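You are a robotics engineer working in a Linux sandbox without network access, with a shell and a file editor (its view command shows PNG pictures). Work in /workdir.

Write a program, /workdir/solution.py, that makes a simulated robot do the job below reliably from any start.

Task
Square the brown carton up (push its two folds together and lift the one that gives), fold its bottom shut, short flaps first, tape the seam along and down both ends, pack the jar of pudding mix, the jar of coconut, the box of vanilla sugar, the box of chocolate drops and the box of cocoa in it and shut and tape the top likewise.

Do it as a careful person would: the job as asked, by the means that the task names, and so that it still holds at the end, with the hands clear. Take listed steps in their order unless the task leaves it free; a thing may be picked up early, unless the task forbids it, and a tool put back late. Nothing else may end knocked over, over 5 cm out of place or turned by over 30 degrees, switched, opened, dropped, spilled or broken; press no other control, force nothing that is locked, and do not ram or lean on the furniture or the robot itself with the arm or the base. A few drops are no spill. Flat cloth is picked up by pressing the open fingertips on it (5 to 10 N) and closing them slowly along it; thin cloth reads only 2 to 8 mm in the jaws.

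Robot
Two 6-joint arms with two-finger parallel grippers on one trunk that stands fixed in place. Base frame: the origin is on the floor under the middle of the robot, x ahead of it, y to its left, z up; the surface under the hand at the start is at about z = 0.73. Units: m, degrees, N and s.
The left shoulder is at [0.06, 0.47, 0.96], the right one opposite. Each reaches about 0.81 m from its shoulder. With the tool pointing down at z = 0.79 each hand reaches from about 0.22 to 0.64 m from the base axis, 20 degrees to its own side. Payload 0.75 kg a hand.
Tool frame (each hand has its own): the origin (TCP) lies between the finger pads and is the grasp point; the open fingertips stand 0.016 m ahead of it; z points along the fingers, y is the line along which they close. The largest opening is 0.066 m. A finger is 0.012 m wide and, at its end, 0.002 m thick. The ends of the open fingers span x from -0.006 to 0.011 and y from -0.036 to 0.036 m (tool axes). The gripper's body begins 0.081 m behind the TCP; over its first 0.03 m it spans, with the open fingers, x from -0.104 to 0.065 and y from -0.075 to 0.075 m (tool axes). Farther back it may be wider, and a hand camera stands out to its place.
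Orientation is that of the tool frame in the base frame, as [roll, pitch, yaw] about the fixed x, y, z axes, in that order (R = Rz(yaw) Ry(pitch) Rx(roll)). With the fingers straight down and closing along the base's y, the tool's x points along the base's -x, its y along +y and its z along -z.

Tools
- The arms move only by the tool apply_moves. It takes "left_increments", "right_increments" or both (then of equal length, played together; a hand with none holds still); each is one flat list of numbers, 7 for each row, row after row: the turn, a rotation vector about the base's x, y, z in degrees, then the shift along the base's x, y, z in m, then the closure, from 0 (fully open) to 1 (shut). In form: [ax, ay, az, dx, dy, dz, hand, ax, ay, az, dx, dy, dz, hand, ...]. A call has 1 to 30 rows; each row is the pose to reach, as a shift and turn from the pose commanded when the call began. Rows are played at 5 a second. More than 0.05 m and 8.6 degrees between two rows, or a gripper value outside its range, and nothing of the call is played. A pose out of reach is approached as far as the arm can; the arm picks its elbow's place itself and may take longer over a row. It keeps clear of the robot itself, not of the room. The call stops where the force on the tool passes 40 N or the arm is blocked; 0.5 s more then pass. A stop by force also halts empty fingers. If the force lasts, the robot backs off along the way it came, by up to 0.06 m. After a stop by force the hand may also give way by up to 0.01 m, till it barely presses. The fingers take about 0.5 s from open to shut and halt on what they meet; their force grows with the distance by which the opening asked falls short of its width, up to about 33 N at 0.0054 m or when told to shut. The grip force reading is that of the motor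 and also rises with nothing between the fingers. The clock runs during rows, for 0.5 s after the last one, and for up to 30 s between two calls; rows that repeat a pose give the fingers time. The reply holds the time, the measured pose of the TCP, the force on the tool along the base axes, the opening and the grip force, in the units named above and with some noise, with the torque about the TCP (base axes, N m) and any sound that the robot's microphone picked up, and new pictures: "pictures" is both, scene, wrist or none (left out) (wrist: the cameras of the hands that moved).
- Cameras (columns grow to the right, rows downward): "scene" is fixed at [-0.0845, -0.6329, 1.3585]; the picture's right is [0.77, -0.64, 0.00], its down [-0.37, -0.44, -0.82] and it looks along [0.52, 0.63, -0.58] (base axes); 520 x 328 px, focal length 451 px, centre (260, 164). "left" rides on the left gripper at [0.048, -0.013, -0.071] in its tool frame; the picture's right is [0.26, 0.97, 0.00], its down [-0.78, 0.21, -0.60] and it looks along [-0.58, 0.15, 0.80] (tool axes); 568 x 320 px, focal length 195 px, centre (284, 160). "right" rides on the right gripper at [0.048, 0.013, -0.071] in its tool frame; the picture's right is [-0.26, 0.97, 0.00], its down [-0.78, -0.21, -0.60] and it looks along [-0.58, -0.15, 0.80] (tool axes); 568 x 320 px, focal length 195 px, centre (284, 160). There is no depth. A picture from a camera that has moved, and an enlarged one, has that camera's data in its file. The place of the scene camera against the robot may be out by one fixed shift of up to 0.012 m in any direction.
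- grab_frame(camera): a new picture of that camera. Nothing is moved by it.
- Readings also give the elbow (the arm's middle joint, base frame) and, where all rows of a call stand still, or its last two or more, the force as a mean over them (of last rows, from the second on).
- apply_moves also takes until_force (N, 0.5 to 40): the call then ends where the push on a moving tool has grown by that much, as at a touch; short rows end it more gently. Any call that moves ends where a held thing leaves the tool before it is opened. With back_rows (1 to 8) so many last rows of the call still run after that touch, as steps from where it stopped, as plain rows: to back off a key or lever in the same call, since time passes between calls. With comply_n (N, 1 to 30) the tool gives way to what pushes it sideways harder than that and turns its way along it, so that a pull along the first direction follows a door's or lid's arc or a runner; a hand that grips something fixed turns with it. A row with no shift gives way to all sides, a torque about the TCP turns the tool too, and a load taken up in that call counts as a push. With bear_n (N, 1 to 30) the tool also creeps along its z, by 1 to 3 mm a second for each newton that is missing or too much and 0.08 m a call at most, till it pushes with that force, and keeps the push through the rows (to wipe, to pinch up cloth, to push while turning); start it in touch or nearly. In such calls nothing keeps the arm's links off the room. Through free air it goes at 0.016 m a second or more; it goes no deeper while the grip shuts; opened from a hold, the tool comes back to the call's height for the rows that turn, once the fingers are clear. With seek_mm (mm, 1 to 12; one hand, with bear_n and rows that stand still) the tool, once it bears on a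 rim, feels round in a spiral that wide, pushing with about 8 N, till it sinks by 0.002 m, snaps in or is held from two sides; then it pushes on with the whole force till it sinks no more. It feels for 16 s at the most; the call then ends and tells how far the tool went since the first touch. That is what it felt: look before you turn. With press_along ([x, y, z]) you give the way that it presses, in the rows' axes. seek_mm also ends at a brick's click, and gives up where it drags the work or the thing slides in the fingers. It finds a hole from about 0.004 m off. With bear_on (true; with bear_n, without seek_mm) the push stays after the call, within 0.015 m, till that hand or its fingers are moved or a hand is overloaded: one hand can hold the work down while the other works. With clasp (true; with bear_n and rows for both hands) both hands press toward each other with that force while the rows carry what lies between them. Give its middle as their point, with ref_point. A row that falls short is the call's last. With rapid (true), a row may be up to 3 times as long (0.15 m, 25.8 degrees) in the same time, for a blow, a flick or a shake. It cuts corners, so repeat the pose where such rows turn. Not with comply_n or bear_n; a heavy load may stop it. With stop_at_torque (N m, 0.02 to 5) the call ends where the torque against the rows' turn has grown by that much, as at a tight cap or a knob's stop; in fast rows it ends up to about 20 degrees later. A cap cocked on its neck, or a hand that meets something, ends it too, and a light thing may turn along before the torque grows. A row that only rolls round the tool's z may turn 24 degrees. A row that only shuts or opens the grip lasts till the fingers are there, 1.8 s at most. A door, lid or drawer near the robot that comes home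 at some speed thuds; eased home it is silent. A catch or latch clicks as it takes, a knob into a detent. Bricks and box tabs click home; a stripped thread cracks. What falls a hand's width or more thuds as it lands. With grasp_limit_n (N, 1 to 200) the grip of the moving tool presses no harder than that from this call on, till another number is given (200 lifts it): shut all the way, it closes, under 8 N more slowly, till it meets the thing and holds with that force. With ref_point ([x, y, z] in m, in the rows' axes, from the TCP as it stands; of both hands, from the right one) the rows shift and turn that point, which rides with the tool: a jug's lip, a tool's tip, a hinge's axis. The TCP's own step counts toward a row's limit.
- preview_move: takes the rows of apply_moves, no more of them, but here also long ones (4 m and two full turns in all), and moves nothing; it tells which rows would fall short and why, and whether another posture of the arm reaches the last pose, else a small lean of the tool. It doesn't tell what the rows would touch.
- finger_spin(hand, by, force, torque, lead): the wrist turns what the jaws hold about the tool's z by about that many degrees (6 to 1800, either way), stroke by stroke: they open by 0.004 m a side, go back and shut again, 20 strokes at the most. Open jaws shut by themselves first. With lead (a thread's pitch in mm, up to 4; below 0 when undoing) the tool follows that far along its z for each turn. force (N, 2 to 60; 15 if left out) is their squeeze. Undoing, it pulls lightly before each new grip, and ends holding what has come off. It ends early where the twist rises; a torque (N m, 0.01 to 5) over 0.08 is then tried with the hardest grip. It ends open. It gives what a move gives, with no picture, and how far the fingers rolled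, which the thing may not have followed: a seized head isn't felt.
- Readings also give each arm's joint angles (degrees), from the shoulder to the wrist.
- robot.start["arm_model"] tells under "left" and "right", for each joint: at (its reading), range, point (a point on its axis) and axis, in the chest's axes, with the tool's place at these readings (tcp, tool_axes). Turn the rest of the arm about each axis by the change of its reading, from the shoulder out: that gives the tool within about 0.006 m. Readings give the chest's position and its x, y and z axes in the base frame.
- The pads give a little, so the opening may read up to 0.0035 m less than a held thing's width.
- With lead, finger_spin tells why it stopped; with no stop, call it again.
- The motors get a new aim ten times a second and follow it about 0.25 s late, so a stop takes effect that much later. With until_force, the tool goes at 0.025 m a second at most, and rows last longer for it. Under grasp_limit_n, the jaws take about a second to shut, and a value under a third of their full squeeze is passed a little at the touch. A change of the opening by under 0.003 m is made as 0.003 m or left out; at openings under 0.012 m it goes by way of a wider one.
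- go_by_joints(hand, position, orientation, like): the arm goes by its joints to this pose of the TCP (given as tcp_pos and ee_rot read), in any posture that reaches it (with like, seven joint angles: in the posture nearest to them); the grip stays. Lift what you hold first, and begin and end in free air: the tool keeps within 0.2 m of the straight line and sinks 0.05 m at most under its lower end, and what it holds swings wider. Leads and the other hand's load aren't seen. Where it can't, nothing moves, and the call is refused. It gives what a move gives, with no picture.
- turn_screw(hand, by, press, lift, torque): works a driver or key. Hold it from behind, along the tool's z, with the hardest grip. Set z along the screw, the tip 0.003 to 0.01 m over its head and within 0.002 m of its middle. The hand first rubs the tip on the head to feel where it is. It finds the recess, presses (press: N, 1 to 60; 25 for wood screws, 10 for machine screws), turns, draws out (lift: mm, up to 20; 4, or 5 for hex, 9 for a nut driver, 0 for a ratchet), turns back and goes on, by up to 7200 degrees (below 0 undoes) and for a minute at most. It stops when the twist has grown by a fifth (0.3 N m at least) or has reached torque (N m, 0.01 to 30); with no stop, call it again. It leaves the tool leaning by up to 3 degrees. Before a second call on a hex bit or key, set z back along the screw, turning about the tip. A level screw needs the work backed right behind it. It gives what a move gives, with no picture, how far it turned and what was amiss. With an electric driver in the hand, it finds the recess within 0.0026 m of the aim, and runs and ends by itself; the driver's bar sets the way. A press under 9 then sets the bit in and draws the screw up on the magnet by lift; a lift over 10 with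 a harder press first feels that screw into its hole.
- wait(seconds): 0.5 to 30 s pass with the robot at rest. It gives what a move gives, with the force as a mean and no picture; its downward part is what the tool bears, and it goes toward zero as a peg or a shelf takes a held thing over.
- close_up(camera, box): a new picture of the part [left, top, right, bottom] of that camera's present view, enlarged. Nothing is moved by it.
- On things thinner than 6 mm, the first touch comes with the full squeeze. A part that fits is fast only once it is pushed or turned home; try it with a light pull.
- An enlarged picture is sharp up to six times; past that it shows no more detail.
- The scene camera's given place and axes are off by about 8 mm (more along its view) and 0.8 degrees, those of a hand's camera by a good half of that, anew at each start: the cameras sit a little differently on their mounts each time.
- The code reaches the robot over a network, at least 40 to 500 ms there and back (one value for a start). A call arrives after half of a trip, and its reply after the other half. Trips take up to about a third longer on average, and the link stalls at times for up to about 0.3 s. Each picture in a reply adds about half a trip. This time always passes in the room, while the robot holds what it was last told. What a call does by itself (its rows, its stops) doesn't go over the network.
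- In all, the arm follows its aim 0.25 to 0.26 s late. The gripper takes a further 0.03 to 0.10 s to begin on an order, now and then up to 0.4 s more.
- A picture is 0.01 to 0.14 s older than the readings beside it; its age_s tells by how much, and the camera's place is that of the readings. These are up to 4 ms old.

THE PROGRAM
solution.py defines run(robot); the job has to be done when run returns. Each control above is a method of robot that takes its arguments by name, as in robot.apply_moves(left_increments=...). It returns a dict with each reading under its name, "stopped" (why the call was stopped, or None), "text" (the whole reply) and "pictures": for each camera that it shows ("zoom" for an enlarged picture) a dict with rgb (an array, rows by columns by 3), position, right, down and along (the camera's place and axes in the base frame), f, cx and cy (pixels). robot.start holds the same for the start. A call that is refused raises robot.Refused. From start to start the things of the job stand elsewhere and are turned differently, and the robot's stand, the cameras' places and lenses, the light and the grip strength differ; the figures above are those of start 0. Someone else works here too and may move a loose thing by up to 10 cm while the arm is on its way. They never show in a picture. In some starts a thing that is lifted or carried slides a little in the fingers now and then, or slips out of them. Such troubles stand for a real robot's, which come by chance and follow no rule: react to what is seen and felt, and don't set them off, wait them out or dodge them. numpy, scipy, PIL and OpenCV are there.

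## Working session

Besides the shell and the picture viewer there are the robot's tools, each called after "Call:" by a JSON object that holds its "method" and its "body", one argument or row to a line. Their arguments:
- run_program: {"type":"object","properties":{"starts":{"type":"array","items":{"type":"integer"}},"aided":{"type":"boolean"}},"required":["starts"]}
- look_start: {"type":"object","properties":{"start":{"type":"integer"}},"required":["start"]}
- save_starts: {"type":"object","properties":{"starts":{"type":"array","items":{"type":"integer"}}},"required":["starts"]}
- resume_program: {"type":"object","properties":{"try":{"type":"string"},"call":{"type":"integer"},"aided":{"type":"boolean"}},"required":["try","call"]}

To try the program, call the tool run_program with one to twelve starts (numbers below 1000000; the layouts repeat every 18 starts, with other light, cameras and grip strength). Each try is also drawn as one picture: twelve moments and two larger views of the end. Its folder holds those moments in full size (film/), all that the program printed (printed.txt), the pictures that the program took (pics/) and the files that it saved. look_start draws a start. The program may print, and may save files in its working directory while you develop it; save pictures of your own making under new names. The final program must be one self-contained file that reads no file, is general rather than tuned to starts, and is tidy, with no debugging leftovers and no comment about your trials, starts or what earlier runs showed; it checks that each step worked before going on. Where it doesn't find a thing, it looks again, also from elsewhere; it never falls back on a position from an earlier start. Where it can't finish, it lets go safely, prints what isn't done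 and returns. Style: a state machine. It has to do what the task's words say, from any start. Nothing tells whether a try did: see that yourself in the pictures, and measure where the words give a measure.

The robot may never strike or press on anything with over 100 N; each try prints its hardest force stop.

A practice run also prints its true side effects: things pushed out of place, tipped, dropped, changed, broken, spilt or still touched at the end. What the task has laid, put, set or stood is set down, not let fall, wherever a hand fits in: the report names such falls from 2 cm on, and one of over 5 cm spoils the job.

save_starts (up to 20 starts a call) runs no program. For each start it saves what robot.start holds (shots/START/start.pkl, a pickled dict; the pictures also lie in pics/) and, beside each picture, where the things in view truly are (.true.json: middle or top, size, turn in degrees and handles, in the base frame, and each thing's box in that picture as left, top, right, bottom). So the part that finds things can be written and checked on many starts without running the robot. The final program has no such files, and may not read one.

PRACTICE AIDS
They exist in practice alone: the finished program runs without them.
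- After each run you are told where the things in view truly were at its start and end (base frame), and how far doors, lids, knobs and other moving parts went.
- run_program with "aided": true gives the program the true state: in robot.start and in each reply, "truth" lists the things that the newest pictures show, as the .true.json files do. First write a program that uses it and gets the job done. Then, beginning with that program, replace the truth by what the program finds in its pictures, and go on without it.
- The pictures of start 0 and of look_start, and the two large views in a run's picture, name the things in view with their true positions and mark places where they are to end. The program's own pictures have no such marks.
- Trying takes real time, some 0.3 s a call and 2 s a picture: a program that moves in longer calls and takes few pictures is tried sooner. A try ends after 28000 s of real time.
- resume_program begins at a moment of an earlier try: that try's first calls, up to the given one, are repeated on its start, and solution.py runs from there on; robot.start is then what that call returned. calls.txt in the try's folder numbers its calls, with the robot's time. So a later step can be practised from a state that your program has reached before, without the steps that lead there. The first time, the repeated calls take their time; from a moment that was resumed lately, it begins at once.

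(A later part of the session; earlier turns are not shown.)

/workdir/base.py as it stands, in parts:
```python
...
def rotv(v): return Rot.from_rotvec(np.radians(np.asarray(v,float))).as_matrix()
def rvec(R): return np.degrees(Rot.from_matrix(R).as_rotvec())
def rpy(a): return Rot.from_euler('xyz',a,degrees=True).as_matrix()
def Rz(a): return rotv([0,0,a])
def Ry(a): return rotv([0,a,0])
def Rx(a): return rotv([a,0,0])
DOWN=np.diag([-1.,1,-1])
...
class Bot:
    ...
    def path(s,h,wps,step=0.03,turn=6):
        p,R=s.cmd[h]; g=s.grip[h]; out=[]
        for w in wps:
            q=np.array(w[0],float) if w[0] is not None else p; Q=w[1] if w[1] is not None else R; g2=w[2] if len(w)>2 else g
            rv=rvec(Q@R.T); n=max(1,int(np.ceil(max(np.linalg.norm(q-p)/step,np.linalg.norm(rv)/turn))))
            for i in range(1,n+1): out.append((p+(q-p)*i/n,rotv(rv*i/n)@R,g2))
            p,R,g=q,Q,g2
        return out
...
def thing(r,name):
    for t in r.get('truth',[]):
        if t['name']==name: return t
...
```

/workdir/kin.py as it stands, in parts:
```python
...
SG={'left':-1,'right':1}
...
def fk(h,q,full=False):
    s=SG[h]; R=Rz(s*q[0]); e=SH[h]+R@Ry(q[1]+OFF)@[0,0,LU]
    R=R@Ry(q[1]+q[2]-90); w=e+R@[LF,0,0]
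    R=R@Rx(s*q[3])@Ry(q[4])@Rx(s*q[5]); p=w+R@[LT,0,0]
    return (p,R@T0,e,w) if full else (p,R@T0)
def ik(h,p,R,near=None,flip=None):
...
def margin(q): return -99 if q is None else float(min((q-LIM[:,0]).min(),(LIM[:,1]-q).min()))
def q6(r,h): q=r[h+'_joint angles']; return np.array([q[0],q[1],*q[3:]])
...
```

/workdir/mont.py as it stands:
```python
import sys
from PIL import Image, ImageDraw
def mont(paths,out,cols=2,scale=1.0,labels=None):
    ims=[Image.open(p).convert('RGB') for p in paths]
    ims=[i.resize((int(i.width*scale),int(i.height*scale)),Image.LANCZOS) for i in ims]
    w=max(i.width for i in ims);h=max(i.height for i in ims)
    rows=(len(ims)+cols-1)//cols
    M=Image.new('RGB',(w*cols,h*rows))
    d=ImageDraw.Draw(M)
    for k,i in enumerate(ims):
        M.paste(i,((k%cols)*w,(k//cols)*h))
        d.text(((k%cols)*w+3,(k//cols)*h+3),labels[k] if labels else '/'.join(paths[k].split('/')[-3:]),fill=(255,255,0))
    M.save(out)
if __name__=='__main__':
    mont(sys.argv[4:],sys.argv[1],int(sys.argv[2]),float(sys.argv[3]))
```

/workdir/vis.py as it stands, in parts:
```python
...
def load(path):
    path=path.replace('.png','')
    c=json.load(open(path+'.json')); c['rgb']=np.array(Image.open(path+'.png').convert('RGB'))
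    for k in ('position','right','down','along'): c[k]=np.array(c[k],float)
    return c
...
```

Call:
{"method": "run_program", "body": {
  "starts": [2,7]
}}

```text
start 2: the program ran to its end; ended at 127 s after 84 calls; force stops 0; side effects: none; picture: runs/024_start2/film.png
truly, at the start (base frame, m): jar of pudding mix middle [0.364, 0.154, 0.763], turned 10.0 degrees; brown carton inside top [0.43, -0.065, 0.808], turned -90.0 degrees; jar of coconut middle [0.508, 0.354, 0.763], turned 98.0 degrees; box of vanilla sugar middle [0.673, 0.207, 0.748], turned -110.0 degrees; box of chocolate drops middle [0.559, 0.189, 0.749], turned 48.0 degrees; box of cocoa middle [0.37, 0.32, 0.761], turned -13.0 degrees; brown carton front bottom flap middle [0.386, -0.065, 0.732], turned to 0.0 degrees (shut 90.0, open 0.0); brown carton left bottom flap middle [0.39, -0.03, 0.738], turned to 0.0 degrees (shut 90.0, open 0.0); brown carton back bottom flap middle [0.386, -0.215, 0.741], turned to 0.0 degrees (shut 90.0, open 0.0); brown carton left wall middle [0.475, -0.03, 0.738], turned to 2.0 degrees (shut 90.0, open 0.0); brown carton back wall middle [0.475, -0.215, 0.741], turned to 178.0 degrees (shut 90.0, open 0.0); brown carton left top flap middle [0.56, -0.03, 0.738], turned to 0.0 degrees (shut 90.0, open 0.0); brown carton front top flap middle [0.564, -0.065, 0.732], turned to 0.0 degrees (shut 90.0, open 0.0); brown carton back top flap middle [0.564, -0.215, 0.741], turned to 0.0 degrees (shut 90.0, open 0.0)
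truly, at the end (base frame, m): jar of pudding mix middle [0.364, 0.154, 0.763], turned 10.0 degrees; brown carton inside top [0.43, -0.065, 0.808], turned -90.0 degrees; jar of coconut middle [0.508, 0.354, 0.763], turned 98.0 degrees; box of vanilla sugar middle [0.673, 0.207, 0.748], turned -110.0 degrees; box of chocolate drops middle [0.559, 0.189, 0.749], turned 48.0 degrees; box of cocoa middle [0.37, 0.32, 0.761], turned -13.0 degrees; brown carton back bottom flap middle [0.386, -0.215, 0.741], turned to 0.0 degrees (shut 90.0, open 0.0); brown carton back wall middle [0.475, -0.215, 0.741], turned to 178.0 degrees (shut 90.0, open 0.0); red tape gun middle [0.504, -0.481, 0.759], turned 10.0 degrees; brown carton back top flap middle [0.564, -0.215, 0.741], turned to 0.0 degrees (shut 90.0, open 0.0); brown carton front bottom flap middle [0.386, -0.065, 0.732], turned to 0.0 degrees (shut 90.0, open 0.0); brown carton left bottom flap middle [0.39, -0.03, 0.738], turned to 0.0 degrees (shut 90.0, open 0.0); brown carton left wall middle [0.475, -0.03, 0.738], turned to 2.0 degrees (shut 90.0, open 0.0); brown carton front top flap middle [0.564, -0.065, 0.732], turned to 0.0 degrees (shut 90.0, open 0.0); brown carton left top flap middle [0.56, -0.03, 0.738], turned to 0.0 degrees (shut 90.0, open 0.0)
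truly, parts that move: brown carton front bottom flap turns from 90 (shut) to 0 (open) degrees: 0 at the start, 0 to 0 on the way, 0 at the end; brown carton left bottom flap turns from 90 (shut) to 0 (open) degrees: 0 at the start, 0 to 0 on the way, 0 at the end; brown carton back bottom flap turns from 90 (shut) to 0 (open) degrees: 0 at the start, 0 to 0 on the way, 0 at the end; brown carton left wall turns from 90 (shut) to 0 (open) degrees: 2 at the start, 2 to 2 on the way, 2 at the end; brown carton back wall turns from 90 (shut) to 0 (open) degrees: 178 at the start, 178 to 178 on the way, 178 at the end; brown carton left top flap turns from 90 (shut) to 0 (open) degrees: 0 at the start, 0 to 0 on the way, 0 at the end; brown carton front top flap turns from 90 (shut) to 0 (open) degrees: 0 at the start, 0 to 0 on the way, 0 at the end; brown carton back top flap turns from 90 (shut) to 0 (open) degrees: 0 at the start, 0 to 0 on the way, 0 at the end

start 7: the program ran to its end; ended at 126 s after 84 calls; force stops 0; side effects: none; picture: runs/024_start7/film.png
truly, at the start (base frame, m): jar of pudding mix middle [0.548, 0.126, 0.763], turned -38.0 degrees; brown carton inside top [0.38, -0.284, 0.808], turned -117.0 degrees; jar of coconut middle [0.451, 0.047, 0.763], turned 145.0 degrees; box of vanilla sugar middle [0.618, -0.118, 0.748], turned 135.0 degrees; box of chocolate drops middle [0.367, 0.157, 0.749], turned -112.0 degrees; box of cocoa middle [0.375, -0.092, 0.761], turned -116.0 degrees; brown carton back wall middle [0.353, -0.438, 0.741], turned to 178.0 degrees (shut 90.0, open 0.0); brown carton back top flap middle [0.432, -0.478, 0.741], turned to 0.0 degrees (shut 90.0, open 0.0); brown carton back bottom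 flap middle [0.273, -0.398, 0.741], turned to 0.0 degrees (shut 90.0, open 0.0); brown carton front top flap middle [0.499, -0.344, 0.732], turned to 0.0 degrees (shut 90.0, open 0.0); brown carton left wall middle [0.435, -0.273, 0.738], turned to 2.0 degrees (shut 90.0, open 0.0); brown carton left top flap middle [0.511, -0.311, 0.738], turned to 0.0 degrees (shut 90.0, open 0.0); brown carton front bottom flap middle [0.34, -0.264, 0.732], turned to 0.0 degrees (shut 90.0, open 0.0); brown carton left bottom flap middle [0.359, -0.235, 0.738], turned to 0.0 degrees (shut 90.0, open 0.0); red tape gun middle [0.558, -0.69, 0.759], turned 13.0 degrees
truly, at the end (base frame, m): jar of pudding mix middle [0.548, 0.126, 0.763], turned -38.0 degrees; brown carton inside top [0.38, -0.284, 0.808], turned -117.0 degrees; jar of coconut middle [0.451, 0.047, 0.763], turned 145.0 degrees; box of vanilla sugar middle [0.618, -0.118, 0.748], turned 135.0 degrees; box of chocolate drops middle [0.367, 0.157, 0.749], turned -112.0 degrees; box of cocoa middle [0.375, -0.092, 0.761], turned -116.0 degrees; brown carton front bottom flap middle [0.34, -0.264, 0.732], turned to 0.0 degrees (shut 90.0, open 0.0); brown carton left bottom flap middle [0.359, -0.235, 0.738], turned to 0.0 degrees (shut 90.0, open 0.0); brown carton left wall middle [0.435, -0.273, 0.738], turned to 2.0 degrees (shut 90.0, open 0.0); brown carton back bottom flap middle [0.273, -0.398, 0.741], turned to 0.0 degrees (shut 90.0, open 0.0); brown carton back wall middle [0.353, -0.438, 0.741], turned to 178.0 degrees (shut 90.0, open 0.0); brown carton left top flap middle [0.511, -0.311, 0.738], turned to 0.0 degrees (shut 90.0, open 0.0); brown carton front top flap middle [0.499, -0.344, 0.732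], turned to 0.0 degrees (shut 90.0, open 0.0); brown carton back top flap middle [0.432, -0.478, 0.741], turned to 0.0 degrees (shut 90.0, open 0.0)
truly, parts that move: brown carton back wall turns from 90 (shut) to 0 (open) degrees: 178 at the start, 178 to 178 on the way, 178 at the end; brown carton back top flap turns from 90 (shut) to 0 (open) degrees: 0 at the start, 0 to 0 on the way, 0 at the end; brown carton back bottom flap turns from 90 (shut) to 0 (open) degrees: 0 at the start, 0 to 0 on the way, 0 at the end; brown carton front top flap turns from 90 (shut) to 0 (open) degrees: 0 at the start, 0 to 0 on the way, 0 at the end; brown carton left wall turns from 90 (shut) to 0 (open) degrees: 2 at the start, 2 to 2 on the way, 2 at the end; brown carton left top flap turns from 90 (shut) to 0 (open) degrees: 0 at the start, 0 to 0 on the way, 0 at the end; brown carton front bottom flap turns from 90 (shut) to 0 (open) degrees: 0 at the start, 0 to 0 on the way, 0 at the end; brown carton left bottom flap turns from 90 (shut) to 0 (open) degrees: 0 at the start, 0 to 0 on the way, 0 at the end
```

```bash
cd /workdir; cat > view/a.py <<'E'
import sys; sys.path.insert(0,'/workdir')
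from kin import *
try:
    import matplotlib; print('mpl')
except Exception as e: print(e)
from PIL import Image, ImageDraw
im=Image.new('RGB',(1500,900),'white'); d=ImageDraw.Draw(im)
for k,(run,h) in enumerate([(2,'left'),(2,'right'),(7,'left'),(7,'right')]):
    L=pickle.load(open(f'runs/024_start{run}/log.pkl','rb'))
    qc=np.array([l[h]['qc'] for l in L]); q=np.array([l[h]['q'] for l in L]); q2=np.array([l[h]['q2'] for l in L])
    print(run,h,'wait change',np.abs(q2-q).max(0))
    e=(q-qc)[1:]; dq=qc[1:]-q[:-1]
    for j in range(6):
        x0,y0=j*250+125,k*225+112
        d.line([x0-120,y0,x0+120,y0],fill='gray'); d.line([x0,y0-100,x0,y0+100],fill='gray')
        for a,bb in zip(dq[:,j],e[:,j]):
            X=x0+np.clip(a,-6,6)*20; Y=y0-bb*40; d.ellipse([X-2,Y-2,X+2,Y+2],fill='red')
        up=dq[:,j]>2.5; dn=dq[:,j]<-2.5
        print('  j',j,'up %.2f+-%.2f  dn %.2f+-%.2f'%(e[up,j].mean(),e[up,j].std(),e[dn,j].mean(),e[dn,j].std()))
im.save('view/m.png')
E
python3 view/a.py
```

```text
No module named 'matplotlib'
2 left wait change [0.1 0.3 0.3 0.3 0.4 0.6]
  j 0 up -0.47+-0.32  dn -0.25+-0.32
  j 1 up -0.43+-0.38  dn 1.07+-0.56
  j 2 up -0.60+-0.59  dn 0.61+-0.55
  j 3 up 0.15+-0.74  dn 1.56+-0.94
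  j 4 up 0.16+-0.66  dn 1.34+-0.98
  j 5 up -1.69+-1.02  dn -0.38+-0.86
2 right wait change [0.2 0.1 0.2 0.4 0.2 0.3]
  j 0 up -0.77+-0.26  dn -0.31+-0.24
  j 1 up -0.75+-0.31  dn 1.52+-0.67
  j 2 up -1.40+-0.87  dn 0.19+-0.46
  j 3 up -1.17+-2.23  dn 1.76+-2.32
  j 4 up 0.90+-0.51  dn 1.95+-1.08
  j 5 up -1.68+-2.30  dn 1.00+-1.82
7 left wait change [0.1 0.1 0.3 0.2 0.2 0.2]
  j 0 up -0.72+-0.32  dn -0.36+-0.27
  j 1 up -1.04+-0.65  dn 0.96+-0.64
  j 2 up -1.16+-0.64  dn 0.18+-0.79
  j 3 up -0.13+-1.30  dn 2.02+-1.01
  j 4 up 0.74+-1.10  dn 2.40+-1.06
  j 5 up -2.08+-1.06  dn -0.52+-1.53
7 right wait change [0.3 0.1 0.2 0.5 0.1 0.6]
  j 0 up -0.49+-0.26  dn -0.14+-0.18
  j 1 up -0.37+-0.22  dn 1.60+-0.47
  j 2 up -0.51+-0.36  dn 0.59+-0.42
  j 3 up -0.05+-0.71  dn 0.75+-0.87
  j 4 up -0.24+-0.41  dn 0.59+-0.57
  j 5 up -0.82+-0.86  dn 0.07+-0.57
```

View /workdir/view/m.png

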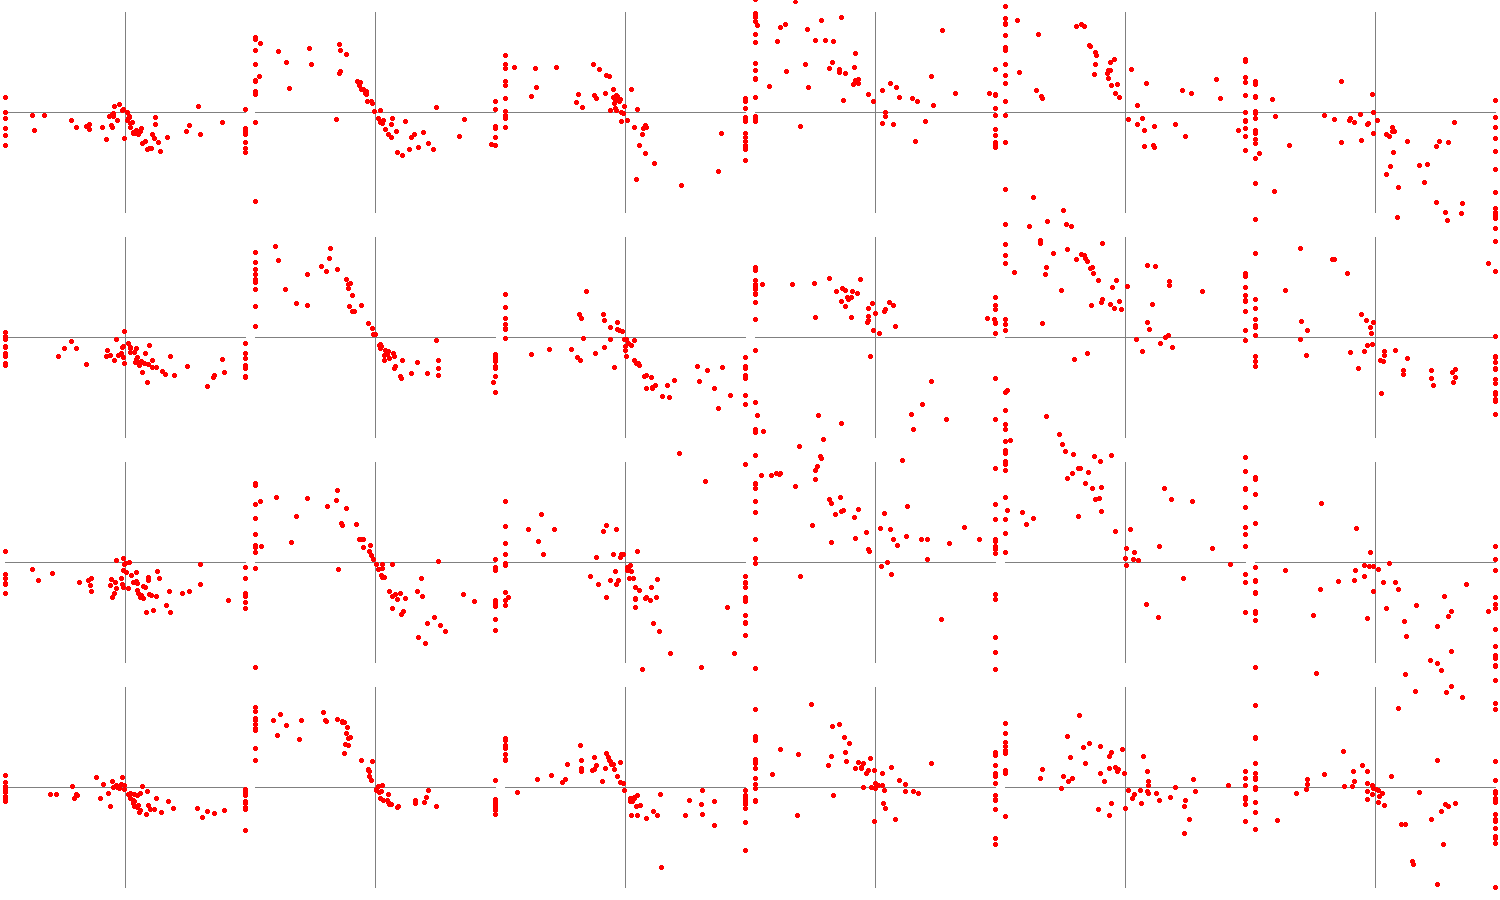

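```bash
cd /workdir; cat >> kin.py <<'E'
def jac(h,q):
    p,R=fk(h,q); J=np.zeros((6,6))
    for j in range(6):
        d=np.array(q,float); d[j]+=0.01; p2,R2=fk(h,d)
        J[:3,j]=(p2-p)/np.radians(0.01); J[3:,j]=rvec(R2@R.T)/0.01
    return J
E
cat > view/a.py <<'E'
import sys; sys.path.insert(0,'/workdir')
from kin import *
from scipy.optimize import least_squares
from PIL import Image, ImageDraw
im=Image.new('RGB',(1500,900),'white'); d=ImageDraw.Draw(im)
for k,(run,h) in enumerate([(2,'left'),(2,'right'),(7,'left'),(7,'right')]):
    L=pickle.load(open(f'runs/024_start{run}/log.pkl','rb'))
    st=pickle.load(open(f'shots/{run}/start.pkl','rb'))
    q=np.array([l[h]['q'] for l in L])
    tau=np.array([jac(h,l[h]['q']).T@np.r_[l[h]['F'],l[h]['T']] for l in L])
    def QC(x): return np.array([ik(h,l[h]['p']+x[:3]/1000,l[h]['R']@rotv(x[3:6]),l[h]['q']) for l in L])
    def res(x): return ((q-QC(x))-tau/x[6:12]).ravel()
    s=least_squares(res,np.r_[np.zeros(6),1,3,2,.2,.3,.1],loss='soft_l1',f_scale=0.2)
    print(run,h,st[h+'_tcp_pos'],st[h+'_ee_rot'],'off',s.x[:6].round(2),'K Nm/deg',s.x[6:].round(3),'rms',res(s.x).reshape(-1,6).std(0).round(2))
    qc=QC(s.x); e=(q-qc)[1:]; dq=qc[1:]-q[:-1]
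    for j in range(6):
        x0,y0=j*250+125,k*225+112
        d.line([x0-120,y0,x0+120,y0],fill='gray'); d.line([x0,y0-100,x0,y0+100],fill='gray')
        for a,bb in zip(dq[:,j],e[:,j]):
            X=x0+np.clip(a,-6,6)*20; Y=y0-bb*40; d.ellipse([X-2,Y-2,X+2,Y+2],fill='red')
    print('   up',' '.join('%.2f+-%.2f'%(np.median(e[(dq[:,j]>2)&(dq[:,j]<9),j]),e[(dq[:,j]>2)&(dq[:,j]<9),j].std()) for j in range(6)))
    print('   dn',' '.join('%.2f+-%.2f'%(np.median(e[(dq[:,j]<-2)&(dq[:,j]>-9),j]),e[(dq[:,j]<-2)&(dq[:,j]>-9),j].std()) for j in range(6)))
im.save('view/m.png')
E
python3 view/a.py 2>/dev/null
```

```text
2 left [0.3038, 0.1819, 1.0836] [179.6, -0.4, 179.9] off [-0.6   0.51  4.88  0.83 -0.39 -0.03] K Nm/deg [      14.106        3.867        6.576  5063706.451 16802829.554  2471671.782] rms [0.23 0.72 0.22 0.55 0.41 0.63]
   up -0.04+-0.20 0.08+-0.18 -0.28+-0.16 -0.43+-0.24 -0.20+-0.23 -0.53+-0.48
   dn 0.16+-0.20 1.60+-0.58 0.72+-0.15 0.29+-0.40 0.56+-0.27 0.30+-0.38
2 right [0.3364, -0.1096, 0.997] [-179.5, -0.4, -179.9] off [ 0.29 -0.12  7.24 -1.07 -0.52  0.16] K Nm/deg [ 5674528.29         3.89         7.598       24.928 14626398.409  3229403.924] rms [0.26 0.87 0.26 0.43 0.42 0.5 ]
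   up -0.21+-0.14 -0.22+-0.22 -0.37+-0.23 -0.60+-0.16 -0.35+-0.23 -0.36+-0.29
   dn 0.27+-0.22 1.78+-0.29 0.77+-0.13 0.07+-0.34 0.62+-0.36 0.37+-0.21
7 left [0.2876, 0.0395, 1.0523] [179.4, -0.3, -180.0] off [-0.59  0.77  9.56  1.16 -0.47 -0.04] K Nm/deg [      10.342        3.418        7.268       16.08  17250603.004  4214023.445] rms [0.2  0.81 0.18 0.48 0.38 0.48]
   up -0.25+-0.10 -0.09+-0.15 -0.24+-0.17 -0.37+-0.23 -0.22+-0.15 -0.38+-0.41
   dn 0.21+-0.14 1.80+-0.54 0.74+-0.18 0.17+-0.37 0.54+-0.29 0.16+-0.38
7 right [0.3915, -0.4129, 0.9874] [-179.8, -0.4, -179.9] off [ 0.72 -0.04  2.83 -0.29 -0.57  0.1 ] K Nm/deg [      13.758        4.282        7.194        6.403 15550091.783  3842667.908] rms [0.2  0.86 0.24 0.42 0.39 0.46]
   up -0.24+-0.19 -0.19+-0.14 -0.39+-0.24 -0.54+-0.20 -0.42+-0.20 -0.22+-0.27
   dn 0.13+-0.09 1.80+-0.26 0.61+-0.18 0.12+-0.32 0.32+-0.27 0.23+-0.16
```

```bash
cd /workdir; cat > rig.py <<'E'
from kin import *
L,R_='left','right'
PLAY=np.array([0.2,0.9,0.5,0.33,0.38,0.3]); SAG=np.array([0,0.5,0.1,0,0.1,0])
Z=np.array([0,0,1.])
class Arm:
    def __init__(s,h,r):
        s.h=h; s.grip=0.; s.bias=-SAG.copy(); s.sync(r)
    def sync(s,r):
        s.q=q6(r,s.h); s.sent=(np.array(r[s.h+'_tcp_pos']),rpy(r[s.h+'_ee_rot'])); s.way=np.zeros(6); s.p,s.R=s.sent
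    def aim(s,q):
        s.way=np.clip(s.way+(q-s.q)/0.15,-1,1); s.q=q
        return fk(s.h,q+s.way*PLAY+s.bias)
class Rig:
    def __init__(s,robot):
        s.r=robot; s.last=dict(robot.start); s.arm={h:Arm(h,robot.start) for h in SG}; s.pics={}
    def take(s,r):
        s.last.update(r); s.pics.update(r.get('pictures') or {}); return r
    def pose(s,h): return np.array(s.last[h+'_tcp_pos'],float),rpy(s.last[h+'_ee_rot'])
    def force(s,h): return np.array(s.last[h+'_wrist_force'])
    def jump(s,h,p,R,flip=None,q=None):
        a=s.arm[h]
        if q is None: q=ik(h,p,R,a.q if flip is None else None,flip)
        if margin(q)<2: print('JUMP MARGIN',h,q)
        e=Rot.from_matrix(R).as_euler('xyz',degrees=True)
        r=s.take(s.r.go_by_joints(hand=h,position=[float(x) for x in p],orientation=[float(x) for x in e],like=[float(x) for x in (q[0],q[1],0,*q[2:])]))
        if r['stopped']: print('STOP',r['stopped']); a.sync(r); return r
        a.q=q6(r,h); a.way=np.zeros(6); a.sent=a.p,a.R=np.array(p,float),R
        return r
    def send(s,rows,pictures='none',**kw):
        n=len(next(iter(rows.values())))
        for k in range(0,n,30):
            args={}
            for h,v in rows.items():
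                p0,R0=s.arm[h].sent
                args[h+'_increments']=[float(x) for p,R,g in v[k:k+30] for x in (*rvec(R@R0.T),*(p-p0),g)]
            r=s.take(s.r.apply_moves(**args,pictures=pictures if k+30>=n else 'none',**kw))
            for h,v in rows.items(): s.arm[h].sent=v[k:k+30][-1][:2]
            if r['stopped']:
                print('STOP',r['stopped'][:150])
                for h in rows: s.arm[h].sync(r)
                break
        return r
    def go(s,*keys,step=0.025,turn=5,fine=0,**kw):
        """keys: dicts hand -> (p,R[,grip])"""
        hands=[h for h in SG if any(h in k for k in keys)]; rows={h:[] for h in hands}; low=99
        for key in keys:
            ends={}; n=key.get('rows',1)
            for h in hands:
                a=s.arm[h]; w=key.get(h,(None,None))
                p=a.p if w[0] is None else np.array(w[0],float); R=a.R if w[1] is None else w[1]
                if len(w)>2: a.grip=w[2]
                rv=rvec(R@a.R.T); ends[h]=(a.p,a.R,p-a.p,rv); a.p,a.R=p,R
                n=max(n,int(np.ceil(max(np.linalg.norm(ends[h][2])/key.get('step',step),np.linalg.norm(rv)/turn))))
            for i in range(1,n+1):
                for h in hands:
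                    a=s.arm[h]; p0,R0,dp,rv=ends[h]; p,R=p0+dp*i/n,rotv(rv*i/n)@R0
                    q=ik(h,p,R,a.q)
                    if margin(q)<min(low,2): low=margin(q); bad=(h,q,p)
                    rows[h].append((*(a.aim(q) if q is not None else (p,R)),a.grip))
        if low<2: print('MARGIN',bad)
        r=s.send(rows,**({**kw,'pictures':'none'} if fine else kw))
        for i in range(fine):
            if r['stopped']: break
            r=s.trim(hands,pictures=kw.get('pictures','none') if i==fine-1 else 'none')
        for h in hands:
            if np.linalg.norm(s.pose(h)[0]-s.arm[h].p)>0.025: print('FAR',h,s.pose(h)[0]-s.arm[h].p,r['text'][-300:])
        return r
    def trim(s,hands,**kw):
        rows={}
        for h in hands:
            a=s.arm[h]; e=np.clip(a.q-q6(s.last,h),-2,2)
            back=(e*a.way<0)&(np.abs(e)>0.15)
            a.bias=a.bias+e*np.where(np.abs(a.way)>0.9,0.8,0.4); a.way=np.where(np.abs(e)>0.15,np.sign(e),a.way)
            rows[h]=[(*a.aim(a.q),a.grip)]
        return s.send(rows,**kw)
    def err(s,h):
        p,R=s.pose(h); return np.r_[(p-s.arm[h].p)*1000,rvec(R@s.arm[h].R.T)].round(1)
    def look(s,cam): return s.take(s.r.grab_frame(camera=cam))
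E
cat > solution.py <<'E'
import sys; sys.path.insert(0,'/workdir')
from rig import *
def run(robot):
    b=Rig(robot); rng=np.random.default_rng(0); E=[]
    for h in SG: r=b.jump(h,np.array([0.4,-SG[h]*0.25,1.0]),DOWN); print(r['clock'],b.err(h))
    for i in range(24):
        key={}
        for h in SG:
            while True:
                if i%4==0:
                    p=np.array([rng.uniform(.35,.52),-SG[h]*rng.uniform(.17,.35),rng.uniform(0.92,1.02)])
                    R=Rz(SG[h]*rng.uniform(0,70))@Ry(-rng.uniform(0,40))@Rx(rng.uniform(-25,25))@DOWN@Rz(rng.uniform(-60,60))
                else:
                    sc=(3,1,0.3)[i%4-1]
                    p=b.arm[h].p+rng.normal(size=3)*0.006*sc; R=rotv(rng.normal(size=3)*1.5*sc)@b.arm[h].R
                q=ik(h,p,R,b.arm[h].q)
                if margin(q)>8 and q[4]>20 and p[2]>0.9: break
            key[h]=(p,R)
        b.go(key); e=[[b.err(h) for h in SG]]
        if i%4<2:
            for k in range(2): b.trim(SG); e.append([b.err(h) for h in SG])
        print(i,' | '.join(' '.join('%.1f/%.1f'%(np.linalg.norm(x[:3]),np.linalg.norm(x[3:])) for x in ee) for ee in e),b.arm[L].bias.round(1),b.arm[R_].bias.round(1))
E
```

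```text
(no output)
```

Call:
{"method": "run_program", "body": {
  "starts": [7]
}}

```text
start 7: the program ran to its end; ended at 62 s after 50 calls; force stops 0; side effects: none; picture: runs/025_start7/film.png
truly, at the start (base frame, m): jar of pudding mix middle [0.548, 0.126, 0.763], turned -38.0 degrees; brown carton inside top [0.38, -0.284, 0.808], turned -117.0 degrees; jar of coconut middle [0.451, 0.047, 0.763], turned 145.0 degrees; box of vanilla sugar middle [0.618, -0.118, 0.748], turned 135.0 degrees; box of chocolate drops middle [0.367, 0.157, 0.749], turned -112.0 degrees; box of cocoa middle [0.375, -0.092, 0.761], turned -116.0 degrees; brown carton back wall middle [0.353, -0.438, 0.741], turned to 178.0 degrees (shut 90.0, open 0.0); brown carton back top flap middle [0.432, -0.478, 0.741], turned to 0.0 degrees (shut 90.0, open 0.0); brown carton back bottom flap middle [0.273, -0.398, 0.741], turned to 0.0 degrees (shut 90.0, open 0.0); brown carton front top flap middle [0.499, -0.344, 0.732], turned to 0.0 degrees (shut 90.0, open 0.0); brown carton left wall middle [0.435, -0.273, 0.738], turned to 2.0 degrees (shut 90.0, open 0.0); brown carton left top flap middle [0.511, -0.311, 0.738], turned to 0.0 degrees (shut 90.0, open 0.0); brown carton front bottom flap middle [0.34, -0.264, 0.732], turned to 0.0 degrees (shut 90.0, open 0.0); brown carton left bottom flap middle [0.359, -0.235, 0.738], turned to 0.0 degrees (shut 90.0, open 0.0); red tape gun middle [0.558, -0.69, 0.759], turned 13.0 degrees
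truly, at the end (base frame, m): jar of pudding mix middle [0.548, 0.126, 0.763], turned -38.0 degrees; brown carton inside top [0.38, -0.284, 0.808], turned -117.0 degrees; jar of coconut middle [0.451, 0.047, 0.763], turned 145.0 degrees; box of vanilla sugar middle [0.618, -0.118, 0.748], turned 135.0 degrees; box of chocolate drops middle [0.367, 0.157, 0.749], turned -112.0 degrees; box of cocoa middle [0.375, -0.092, 0.761], turned -116.0 degrees; brown carton left wall middle [0.435, -0.273, 0.738], turned to 2.0 degrees (shut 90.0, open 0.0); brown carton left top flap middle [0.511, -0.311, 0.738], turned to 0.0 degrees (shut 90.0, open 0.0); brown carton left bottom flap middle [0.359, -0.235, 0.738], turned to 0.0 degrees (shut 90.0, open 0.0); brown carton front top flap middle [0.499, -0.344, 0.732], turned to 0.0 degrees (shut 90.0, open 0.0); brown carton front bottom flap middle [0.34, -0.264, 0.732], turned to 0.0 degrees (shut 90.0, open 0.0); brown carton back wall middle [0.353, -0.438, 0.741], turned to 178.0 degrees (shut 90.0, open 0.0); brown carton back top flap middle [0.432, -0.478, 0.741], turned to 0.0 degrees (shut 90.0, open 0.0); brown carton back bottom flap middle [0.273, -0.398, 0.741], turned to 0.0 degrees (shut 90.0, open 0.0); carton leaflet middle [0.844, -0.23, 0.863], turned -105.0 degrees
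truly, parts that move: brown carton back wall turns from 90 (shut) to 0 (open) degrees: 178 at the start, 178 to 178 on the way, 178 at the end; brown carton back top flap turns from 90 (shut) to 0 (open) degrees: 0 at the start, 0 to 0 on the way, 0 at the end; brown carton back bottom flap turns from 90 (shut) to 0 (open) degrees: 0 at the start, 0 to 0 on the way, 0 at the end; brown carton front top flap turns from 90 (shut) to 0 (open) degrees: 0 at the start, 0 to 0 on the way, 0 at the end; brown carton left wall turns from 90 (shut) to 0 (open) degrees: 2 at the start, 2 to 2 on the way, 2 at the end; brown carton left top flap turns from 90 (shut) to 0 (open) degrees: 0 at the start, 0 to 0 on the way, 0 at the end; brown carton front bottom flap turns from 90 (shut) to 0 (open) degrees: 0 at the start, 0 to 0 on the way, 0 at the end; brown carton left bottom flap turns from 90 (shut) to 0 (open) degrees: 0 at the start, 0 to 0 on the way, 0 at the end
1.6 [ -0.3  -1.6 -14.8   1.3   1.8  -0. ]
2.8 [-1.2 -3.3 -5.  -0.2  0.5 -0.1]
0 7.8/1.0 5.9/0.9 | 4.8/0.5 5.8/0.5 | 1.8/0.4 2.7/0.2 [-0.1 -1.6 -0.2 -0.3 -0.1 -0. ] [ 0.2 -1.7  0.2  0.1 -0.2  0.1]
1 3.2/0.8 4.2/0.1 | 1.4/0.3 2.8/0.8 | 1.3/0.5 4.8/1.0 [ 0.  -1.3 -0.1 -0.4 -0.1  0.1] [-0.  -1.3  0.4  0.1 -0.1 -0. ]
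2 1.6/0.3 8.1/1.2 [ 0.  -1.3 -0.1 -0.4 -0.1  0.1] [-0.  -1.3  0.4  0.1 -0.1 -0. ]
3 1.3/0.2 3.3/0.6 [ 0.  -1.3 -0.1 -0.4 -0.1  0.1] [-0.  -1.3  0.4  0.1 -0.1 -0. ]
4 2.3/0.5 4.0/0.5 | 2.2/0.5 1.7/0.5 | 4.9/0.6 1.6/0.6 [ 0.2 -1.2  0.1 -0.2 -0.2  0.6] [-0.  -1.3  0.  -0.1 -0.4 -0.2]
5 3.6/0.3 1.2/0.5 | 0.9/0.2 1.3/0.3 | 0.4/0.3 1.2/0.4 [ 0.  -0.9 -0.7 -0.   0.2  0.1] [-0.  -1.5  0.2 -0.1 -0.3  0.2]
6 0.9/0.3 5.8/0.6 [ 0.  -0.9 -0.7 -0.   0.2  0.1] [-0.  -1.5  0.2 -0.1 -0.3  0.2]
7 5.7/1.1 3.9/0.2 [ 0.  -0.9 -0.7 -0.   0.2  0.1] [-0.  -1.5  0.2 -0.1 -0.3  0.2]
8 1.7/0.2 2.8/0.5 | 1.3/0.1 1.0/0.2 | 1.0/0.3 3.5/0.3 [ 0.1 -1.4 -0.3 -0.2  0.3  0.3] [ 0.1 -1.5  0.3  0.  -0.5  0.1]
9 3.1/0.4 1.4/0.5 | 2.8/0.6 2.3/0.4 | 5.8/0.5 5.9/0.3 [-0.1 -1.2  0.1  0.1 -0.  -0.1] [-0.2 -1.4  0.1  0.  -0.3 -0.1]
10 5.1/0.7 2.7/0.3 [-0.1 -1.2  0.1  0.1 -0.  -0.1] [-0.2 -1.4  0.1  0.  -0.3 -0.1]
11 4.4/0.5 2.7/0.5 [-0.1 -1.2  0.1  0.1 -0.  -0.1] [-0.2 -1.4  0.1  0.  -0.3 -0.1]
12 2.3/0.4 2.1/0.3 | 0.5/0.8 1.9/0.4 | 1.6/0.5 1.3/0.2 [-0.2 -1.2  0.   0.1 -0.3  0.3] [-0.2 -1.1 -0.3  0.3  0.2 -0.1]
13 2.4/0.3 2.0/0.4 | 1.7/0.3 1.6/0.2 | 0.5/0.2 1.5/0.3 [ 0.2 -0.8 -0.7 -0.2  0.2  0.3] [-0.1 -0.9 -0.   0.5 -0.3 -0.3]
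14 5.3/0.9 2.1/0.3 [ 0.2 -0.8 -0.7 -0.2  0.2  0.3] [-0.1 -0.9 -0.   0.5 -0.3 -0.3]
15 3.1/0.5 3.0/0.1 [ 0.2 -0.8 -0.7 -0.2  0.2  0.3] [-0.1 -0.9 -0.   0.5 -0.3 -0.3]
16 0.7/0.5 2.3/0.7 | 1.5/0.5 1.3/0.3 | 2.8/0.3 1.1/0.4 [-0.1 -1.2 -0.4  0.   0.2  0.3] [-0.1 -1.2  0.  -0.1 -0.3 -0. ]
17 1.9/0.2 2.0/0.3 | 0.8/0.4 1.1/0.1 | 0.8/0.5 3.1/0.2 [-0.  -1.1 -0.4  0.3  0.1  0. ] [ 0.1 -1.1 -0.2 -0.1  0.   0.2]
18 2.2/0.6 2.3/0.6 [-0.  -1.1 -0.4  0.3  0.1  0. ] [ 0.1 -1.1 -0.2 -0.1  0.   0.2]
19 0.9/0.4 3.1/0.6 [-0.  -1.1 -0.4  0.3  0.1  0. ] [ 0.1 -1.1 -0.2 -0.1  0.   0.2]
20 2.2/0.4 3.9/0.7 | 1.6/0.3 1.3/0.5 | 6.3/0.9 1.6/0.5 [-0.  -1.1 -0.1  0.3  0.1 -0.2] [ 0.1 -0.9 -0.3 -0.3 -0.1  0.1]
21 5.5/0.6 3.9/0.5 | 1.5/0.5 3.2/0.7 | 1.8/0.5 4.1/1.1 [ 0.  -1.5 -0.3  0.3 -0.1  0.1] [ 0.1 -1.3 -0.5 -0.2 -0.5 -0.4]
22 1.1/0.3 4.0/0.9 [ 0.  -1.5 -0.3  0.3 -0.1  0.1] [ 0.1 -1.3 -0.5 -0.2 -0.5 -0.4]
23 0.9/0.4 2.8/0.8 [ 0.  -1.5 -0.3  0.3 -0.1  0.1] [ 0.1 -1.3 -0.5 -0.2 -0.5 -0.4]
```

```bash
cd /workdir; python3 - <<'E'
s=open('rig.py').read()
s=s.replace("SAG=np.array([0,0.5,0.1,0,0.1,0])","SAG=np.array([0,1.2,0.2,0,0.1,0])")
s=s.replace("""            back=(e*a.way<0)&(np.abs(e)>0.15)
            a.bias=a.bias+e*np.where(np.abs(a.way)>0.9,0.8,0.4); a.way=np.where(np.abs(e)>0.15,np.sign(e),a.way)
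""","""            a.bias=a.bias+e*0.6; a.way=np.clip(a.way+np.where(np.abs(e)>0.15,np.sign(e),0),-1,1)
""")
open('rig.py','w').write(s)
E
cat > solution.py <<'E'
import sys; sys.path.insert(0,'/workdir')
from rig import *
def run(robot):
    b=Rig(robot)
    b.jump(L,np.array([0.35,0.25,1.05]),DOWN)
    b.jump(R_,np.array([0.35,-0.5,1.0]),DOWN)
    g=thing(b.look('right'),'red tape gun'); print(g)
    G=Rz(g['yaw']); P=np.array(g['centre'])+G@[-0.045,-0.0176,0]; R=G@DOWN
    def st(tag):
        r=robot.grab_frame(camera='scene'); t=thing(r,'red tape gun')
        print(tag,t and {k:t[k] for k in t if k not in('name','size','box')},'F',b.force(R_),b.last['right_torque'],'op',b.last['right_opening'],b.last['right_grasp_force'],b.err(R_),q6(b.last,R_))
    b.go({R_:(P+Z*0.08,R)},fine=1,pictures='wrist')
    b.go({R_:(P,R)},step=0.015,fine=1,pictures='wrist'); st('at')
    b.go({R_:(P,R,1),'rows':4},pictures='wrist'); st('shut')
    b.go({R_:(P+Z*0.03,R)},step=0.006,pictures='wrist'); st('lift')
    b.go({R_:(P+Z*0.15,R)},step=0.015,pictures='wrist'); st('lift')
    b.take(robot.wait(seconds=5)); st('wait'); b.look('right')
E
```

```text
(no output)
```

Call:
{"method": "run_program", "body": {
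  "starts": [2],
  "aided": true
}}

```text
start 2: the program ran to its end; ended at 22 s after 17 calls; force stops 0; side effects: tape gun is still touched; picture: runs/026_start2/film.png
truly, at the start (base frame, m): jar of pudding mix middle [0.364, 0.154, 0.763], turned 10.0 degrees; brown carton inside top [0.43, -0.065, 0.808], turned -90.0 degrees; jar of coconut middle [0.508, 0.354, 0.763], turned 98.0 degrees; box of vanilla sugar middle [0.673, 0.207, 0.748], turned -110.0 degrees; box of chocolate drops middle [0.559, 0.189, 0.749], turned 48.0 degrees; box of cocoa middle [0.37, 0.32, 0.761], turned -13.0 degrees; brown carton front bottom flap middle [0.386, -0.065, 0.732], turned to 0.0 degrees (shut 90.0, open 0.0); brown carton left bottom flap middle [0.39, -0.03, 0.738], turned to 0.0 degrees (shut 90.0, open 0.0); brown carton back bottom flap middle [0.386, -0.215, 0.741], turned to 0.0 degrees (shut 90.0, open 0.0); brown carton left wall middle [0.475, -0.03, 0.738], turned to 2.0 degrees (shut 90.0, open 0.0); brown carton back wall middle [0.475, -0.215, 0.741], turned to 178.0 degrees (shut 90.0, open 0.0); brown carton left top flap middle [0.56, -0.03, 0.738], turned to 0.0 degrees (shut 90.0, open 0.0); brown carton front top flap middle [0.564, -0.065, 0.732], turned to 0.0 degrees (shut 90.0, open 0.0); brown carton back top flap middle [0.564, -0.215, 0.741], turned to 0.0 degrees (shut 90.0, open 0.0)
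truly, at the end (base frame, m): jar of pudding mix middle [0.364, 0.154, 0.763], turned 10.0 degrees; brown carton inside top [0.43, -0.065, 0.808], turned -90.0 degrees; jar of coconut middle [0.508, 0.354, 0.763], turned 98.0 degrees; box of vanilla sugar middle [0.673, 0.207, 0.748], turned -110.0 degrees; box of chocolate drops middle [0.559, 0.189, 0.749], turned 48.0 degrees; box of cocoa middle [0.37, 0.32, 0.761], turned -13.0 degrees; red tape gun middle [0.5, -0.486, 0.87], turned 9.0 degrees; brown carton right wall middle [0.475, -0.25, 0.734], turned to 2.0 degrees (shut 90.0, open 0.0); brown carton right top flap middle [0.56, -0.25, 0.734], turned to -0.0 degrees (shut 90.0, open 0.0); brown carton back wall middle [0.475, -0.215, 0.741], turned to 178.0 degrees (shut 90.0, open 0.0); brown carton back bottom flap middle [0.386, -0.215, 0.741], turned to 0.0 degrees (shut 90.0, open 0.0); brown carton back top flap middle [0.564, -0.215, 0.741], turned to 0.0 degrees (shut 90.0, open 0.0); brown carton left bottom flap middle [0.39, -0.03, 0.738], turned to 0.0 degrees (shut 90.0, open 0.0); brown carton left wall middle [0.475, -0.03, 0.738], turned to 2.0 degrees (shut 90.0, open 0.0); brown carton front bottom flap middle [0.386, -0.065, 0.732], turned to 0.0 degrees (shut 90.0, open 0.0)
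truly, parts that move: brown carton front bottom flap turns from 90 (shut) to 0 (open) degrees: 0 at the start, 0 to 0 on the way, 0 at the end; brown carton left bottom flap turns from 90 (shut) to 0 (open) degrees: 0 at the start, 0 to 0 on the way, 0 at the end; brown carton back bottom flap turns from 90 (shut) to 0 (open) degrees: 0 at the start, 0 to 0 on the way, 0 at the end; brown carton left wall turns from 90 (shut) to 0 (open) degrees: 2 at the start, 2 to 2 on the way, 2 at the end; brown carton back wall turns from 90 (shut) to 0 (open) degrees: 178 at the start, 178 to 178 on the way, 178 at the end; brown carton left top flap turns from 90 (shut) to 0 (open) degrees: 0 at the start, 0 to 0 on the way, 0 at the end; brown carton front top flap turns from 90 (shut) to 0 (open) degrees: 0 at the start, 0 to 0 on the way, 0 at the end; brown carton back top flap turns from 90 (shut) to 0 (open) degrees: 0 at the start, 0 to 0 on the way, 0 at the end
{'name': 'red tape gun', 'centre': [0.504, -0.481, 0.759], 'size': [0.307, 0.125, 0.058], 'yaw': 10.0, 'tilt': 0, 'foot_top_z': [0.73, 0.788], 'handles': [[0.415, -0.514, 0.759]]}
at {'centre': [0.504, -0.481, 0.759], 'yaw': 10.0, 'tilt': 0, 'foot_top_z': [0.73, 0.788], 'handles': [[0.415, -0.514, 0.759]]} F [ 3.4  0.4 -1.8] [0.02, -0.21, -0.04] op 0.0659 0.0 [-0.8 -0.6 -1.9  0.1  0.   0.3] [ -5.2  31.6 107.6   0.1  40.8 -15.6]
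shut {'centre': [0.504, -0.482, 0.759], 'yaw': 10.0, 'tilt': 0, 'foot_top_z': [0.73, 0.788], 'handles': [[0.415, -0.516, 0.759]]} F [ 6.1 -0.2  0.1] [0.04, 0.1, 0.1] op 0.022 33.2 [-1.1 -0.9 -1.9 -0.   0.1  0.4] [ -5.2  31.6 107.7  -0.1  40.8 -15.6]
lift {'centre': [0.5, -0.483, 0.776], 'yaw': 9.0, 'tilt': 6, 'foot_top_z': [0.729, 0.823], 'handles': [[0.41, -0.514, 0.786]]} F [ -1.6   1.5 -14.7] [-0.12, -0.12, -0.03] op 0.0216 33.0 [-6.9 -0.6 -9.5 -0.   1.7  0.2] [ -5.2  28.5 107.6  -0.3  45.7 -15.2]
lift {'centre': [0.498, -0.485, 0.867], 'yaw': 9.0, 'tilt': 41, 'foot_top_z': [0.745, 0.989], 'handles': [[0.431, -0.513, 0.928]]} F [  1.2   0.8 -13.2] [-0.12, -0.09, -0.05] op 0.0216 32.5 [-3.7 -2.7 -8.6 -0.4  1.5  0.1] [ -5.3  15.5 100.9  -0.6  65.1 -15.2]
wait {'centre': [0.5, -0.486, 0.869], 'yaw': 9.0, 'tilt': 41, 'foot_top_z': [0.747, 0.991], 'handles': [[0.432, -0.514, 0.93]]} F [  3.4  -0.4 -11.3] [-0.14, -0.05, -0.05] op 0.0216 32.5 [-2.4 -3.3 -5.9 -0.4  1.1  0.1] [ -5.3  15.2 100.6  -0.6  65.3 -15.2]
```

```bash
cd /workdir; ls runs/026_start2/pics | grep png; python3 mont.py view/m.png 3 1 runs/026_start2/pics/*right.png
```

```text
000_left.png
000_right.png
000_scene.png
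003_right.png
006_right.png
008_right.png
009_scene.png
010_right.png
011_scene.png
012_right.png
013_scene.png
014_right.png
015_scene.png
018_scene.png
019_right.png
```

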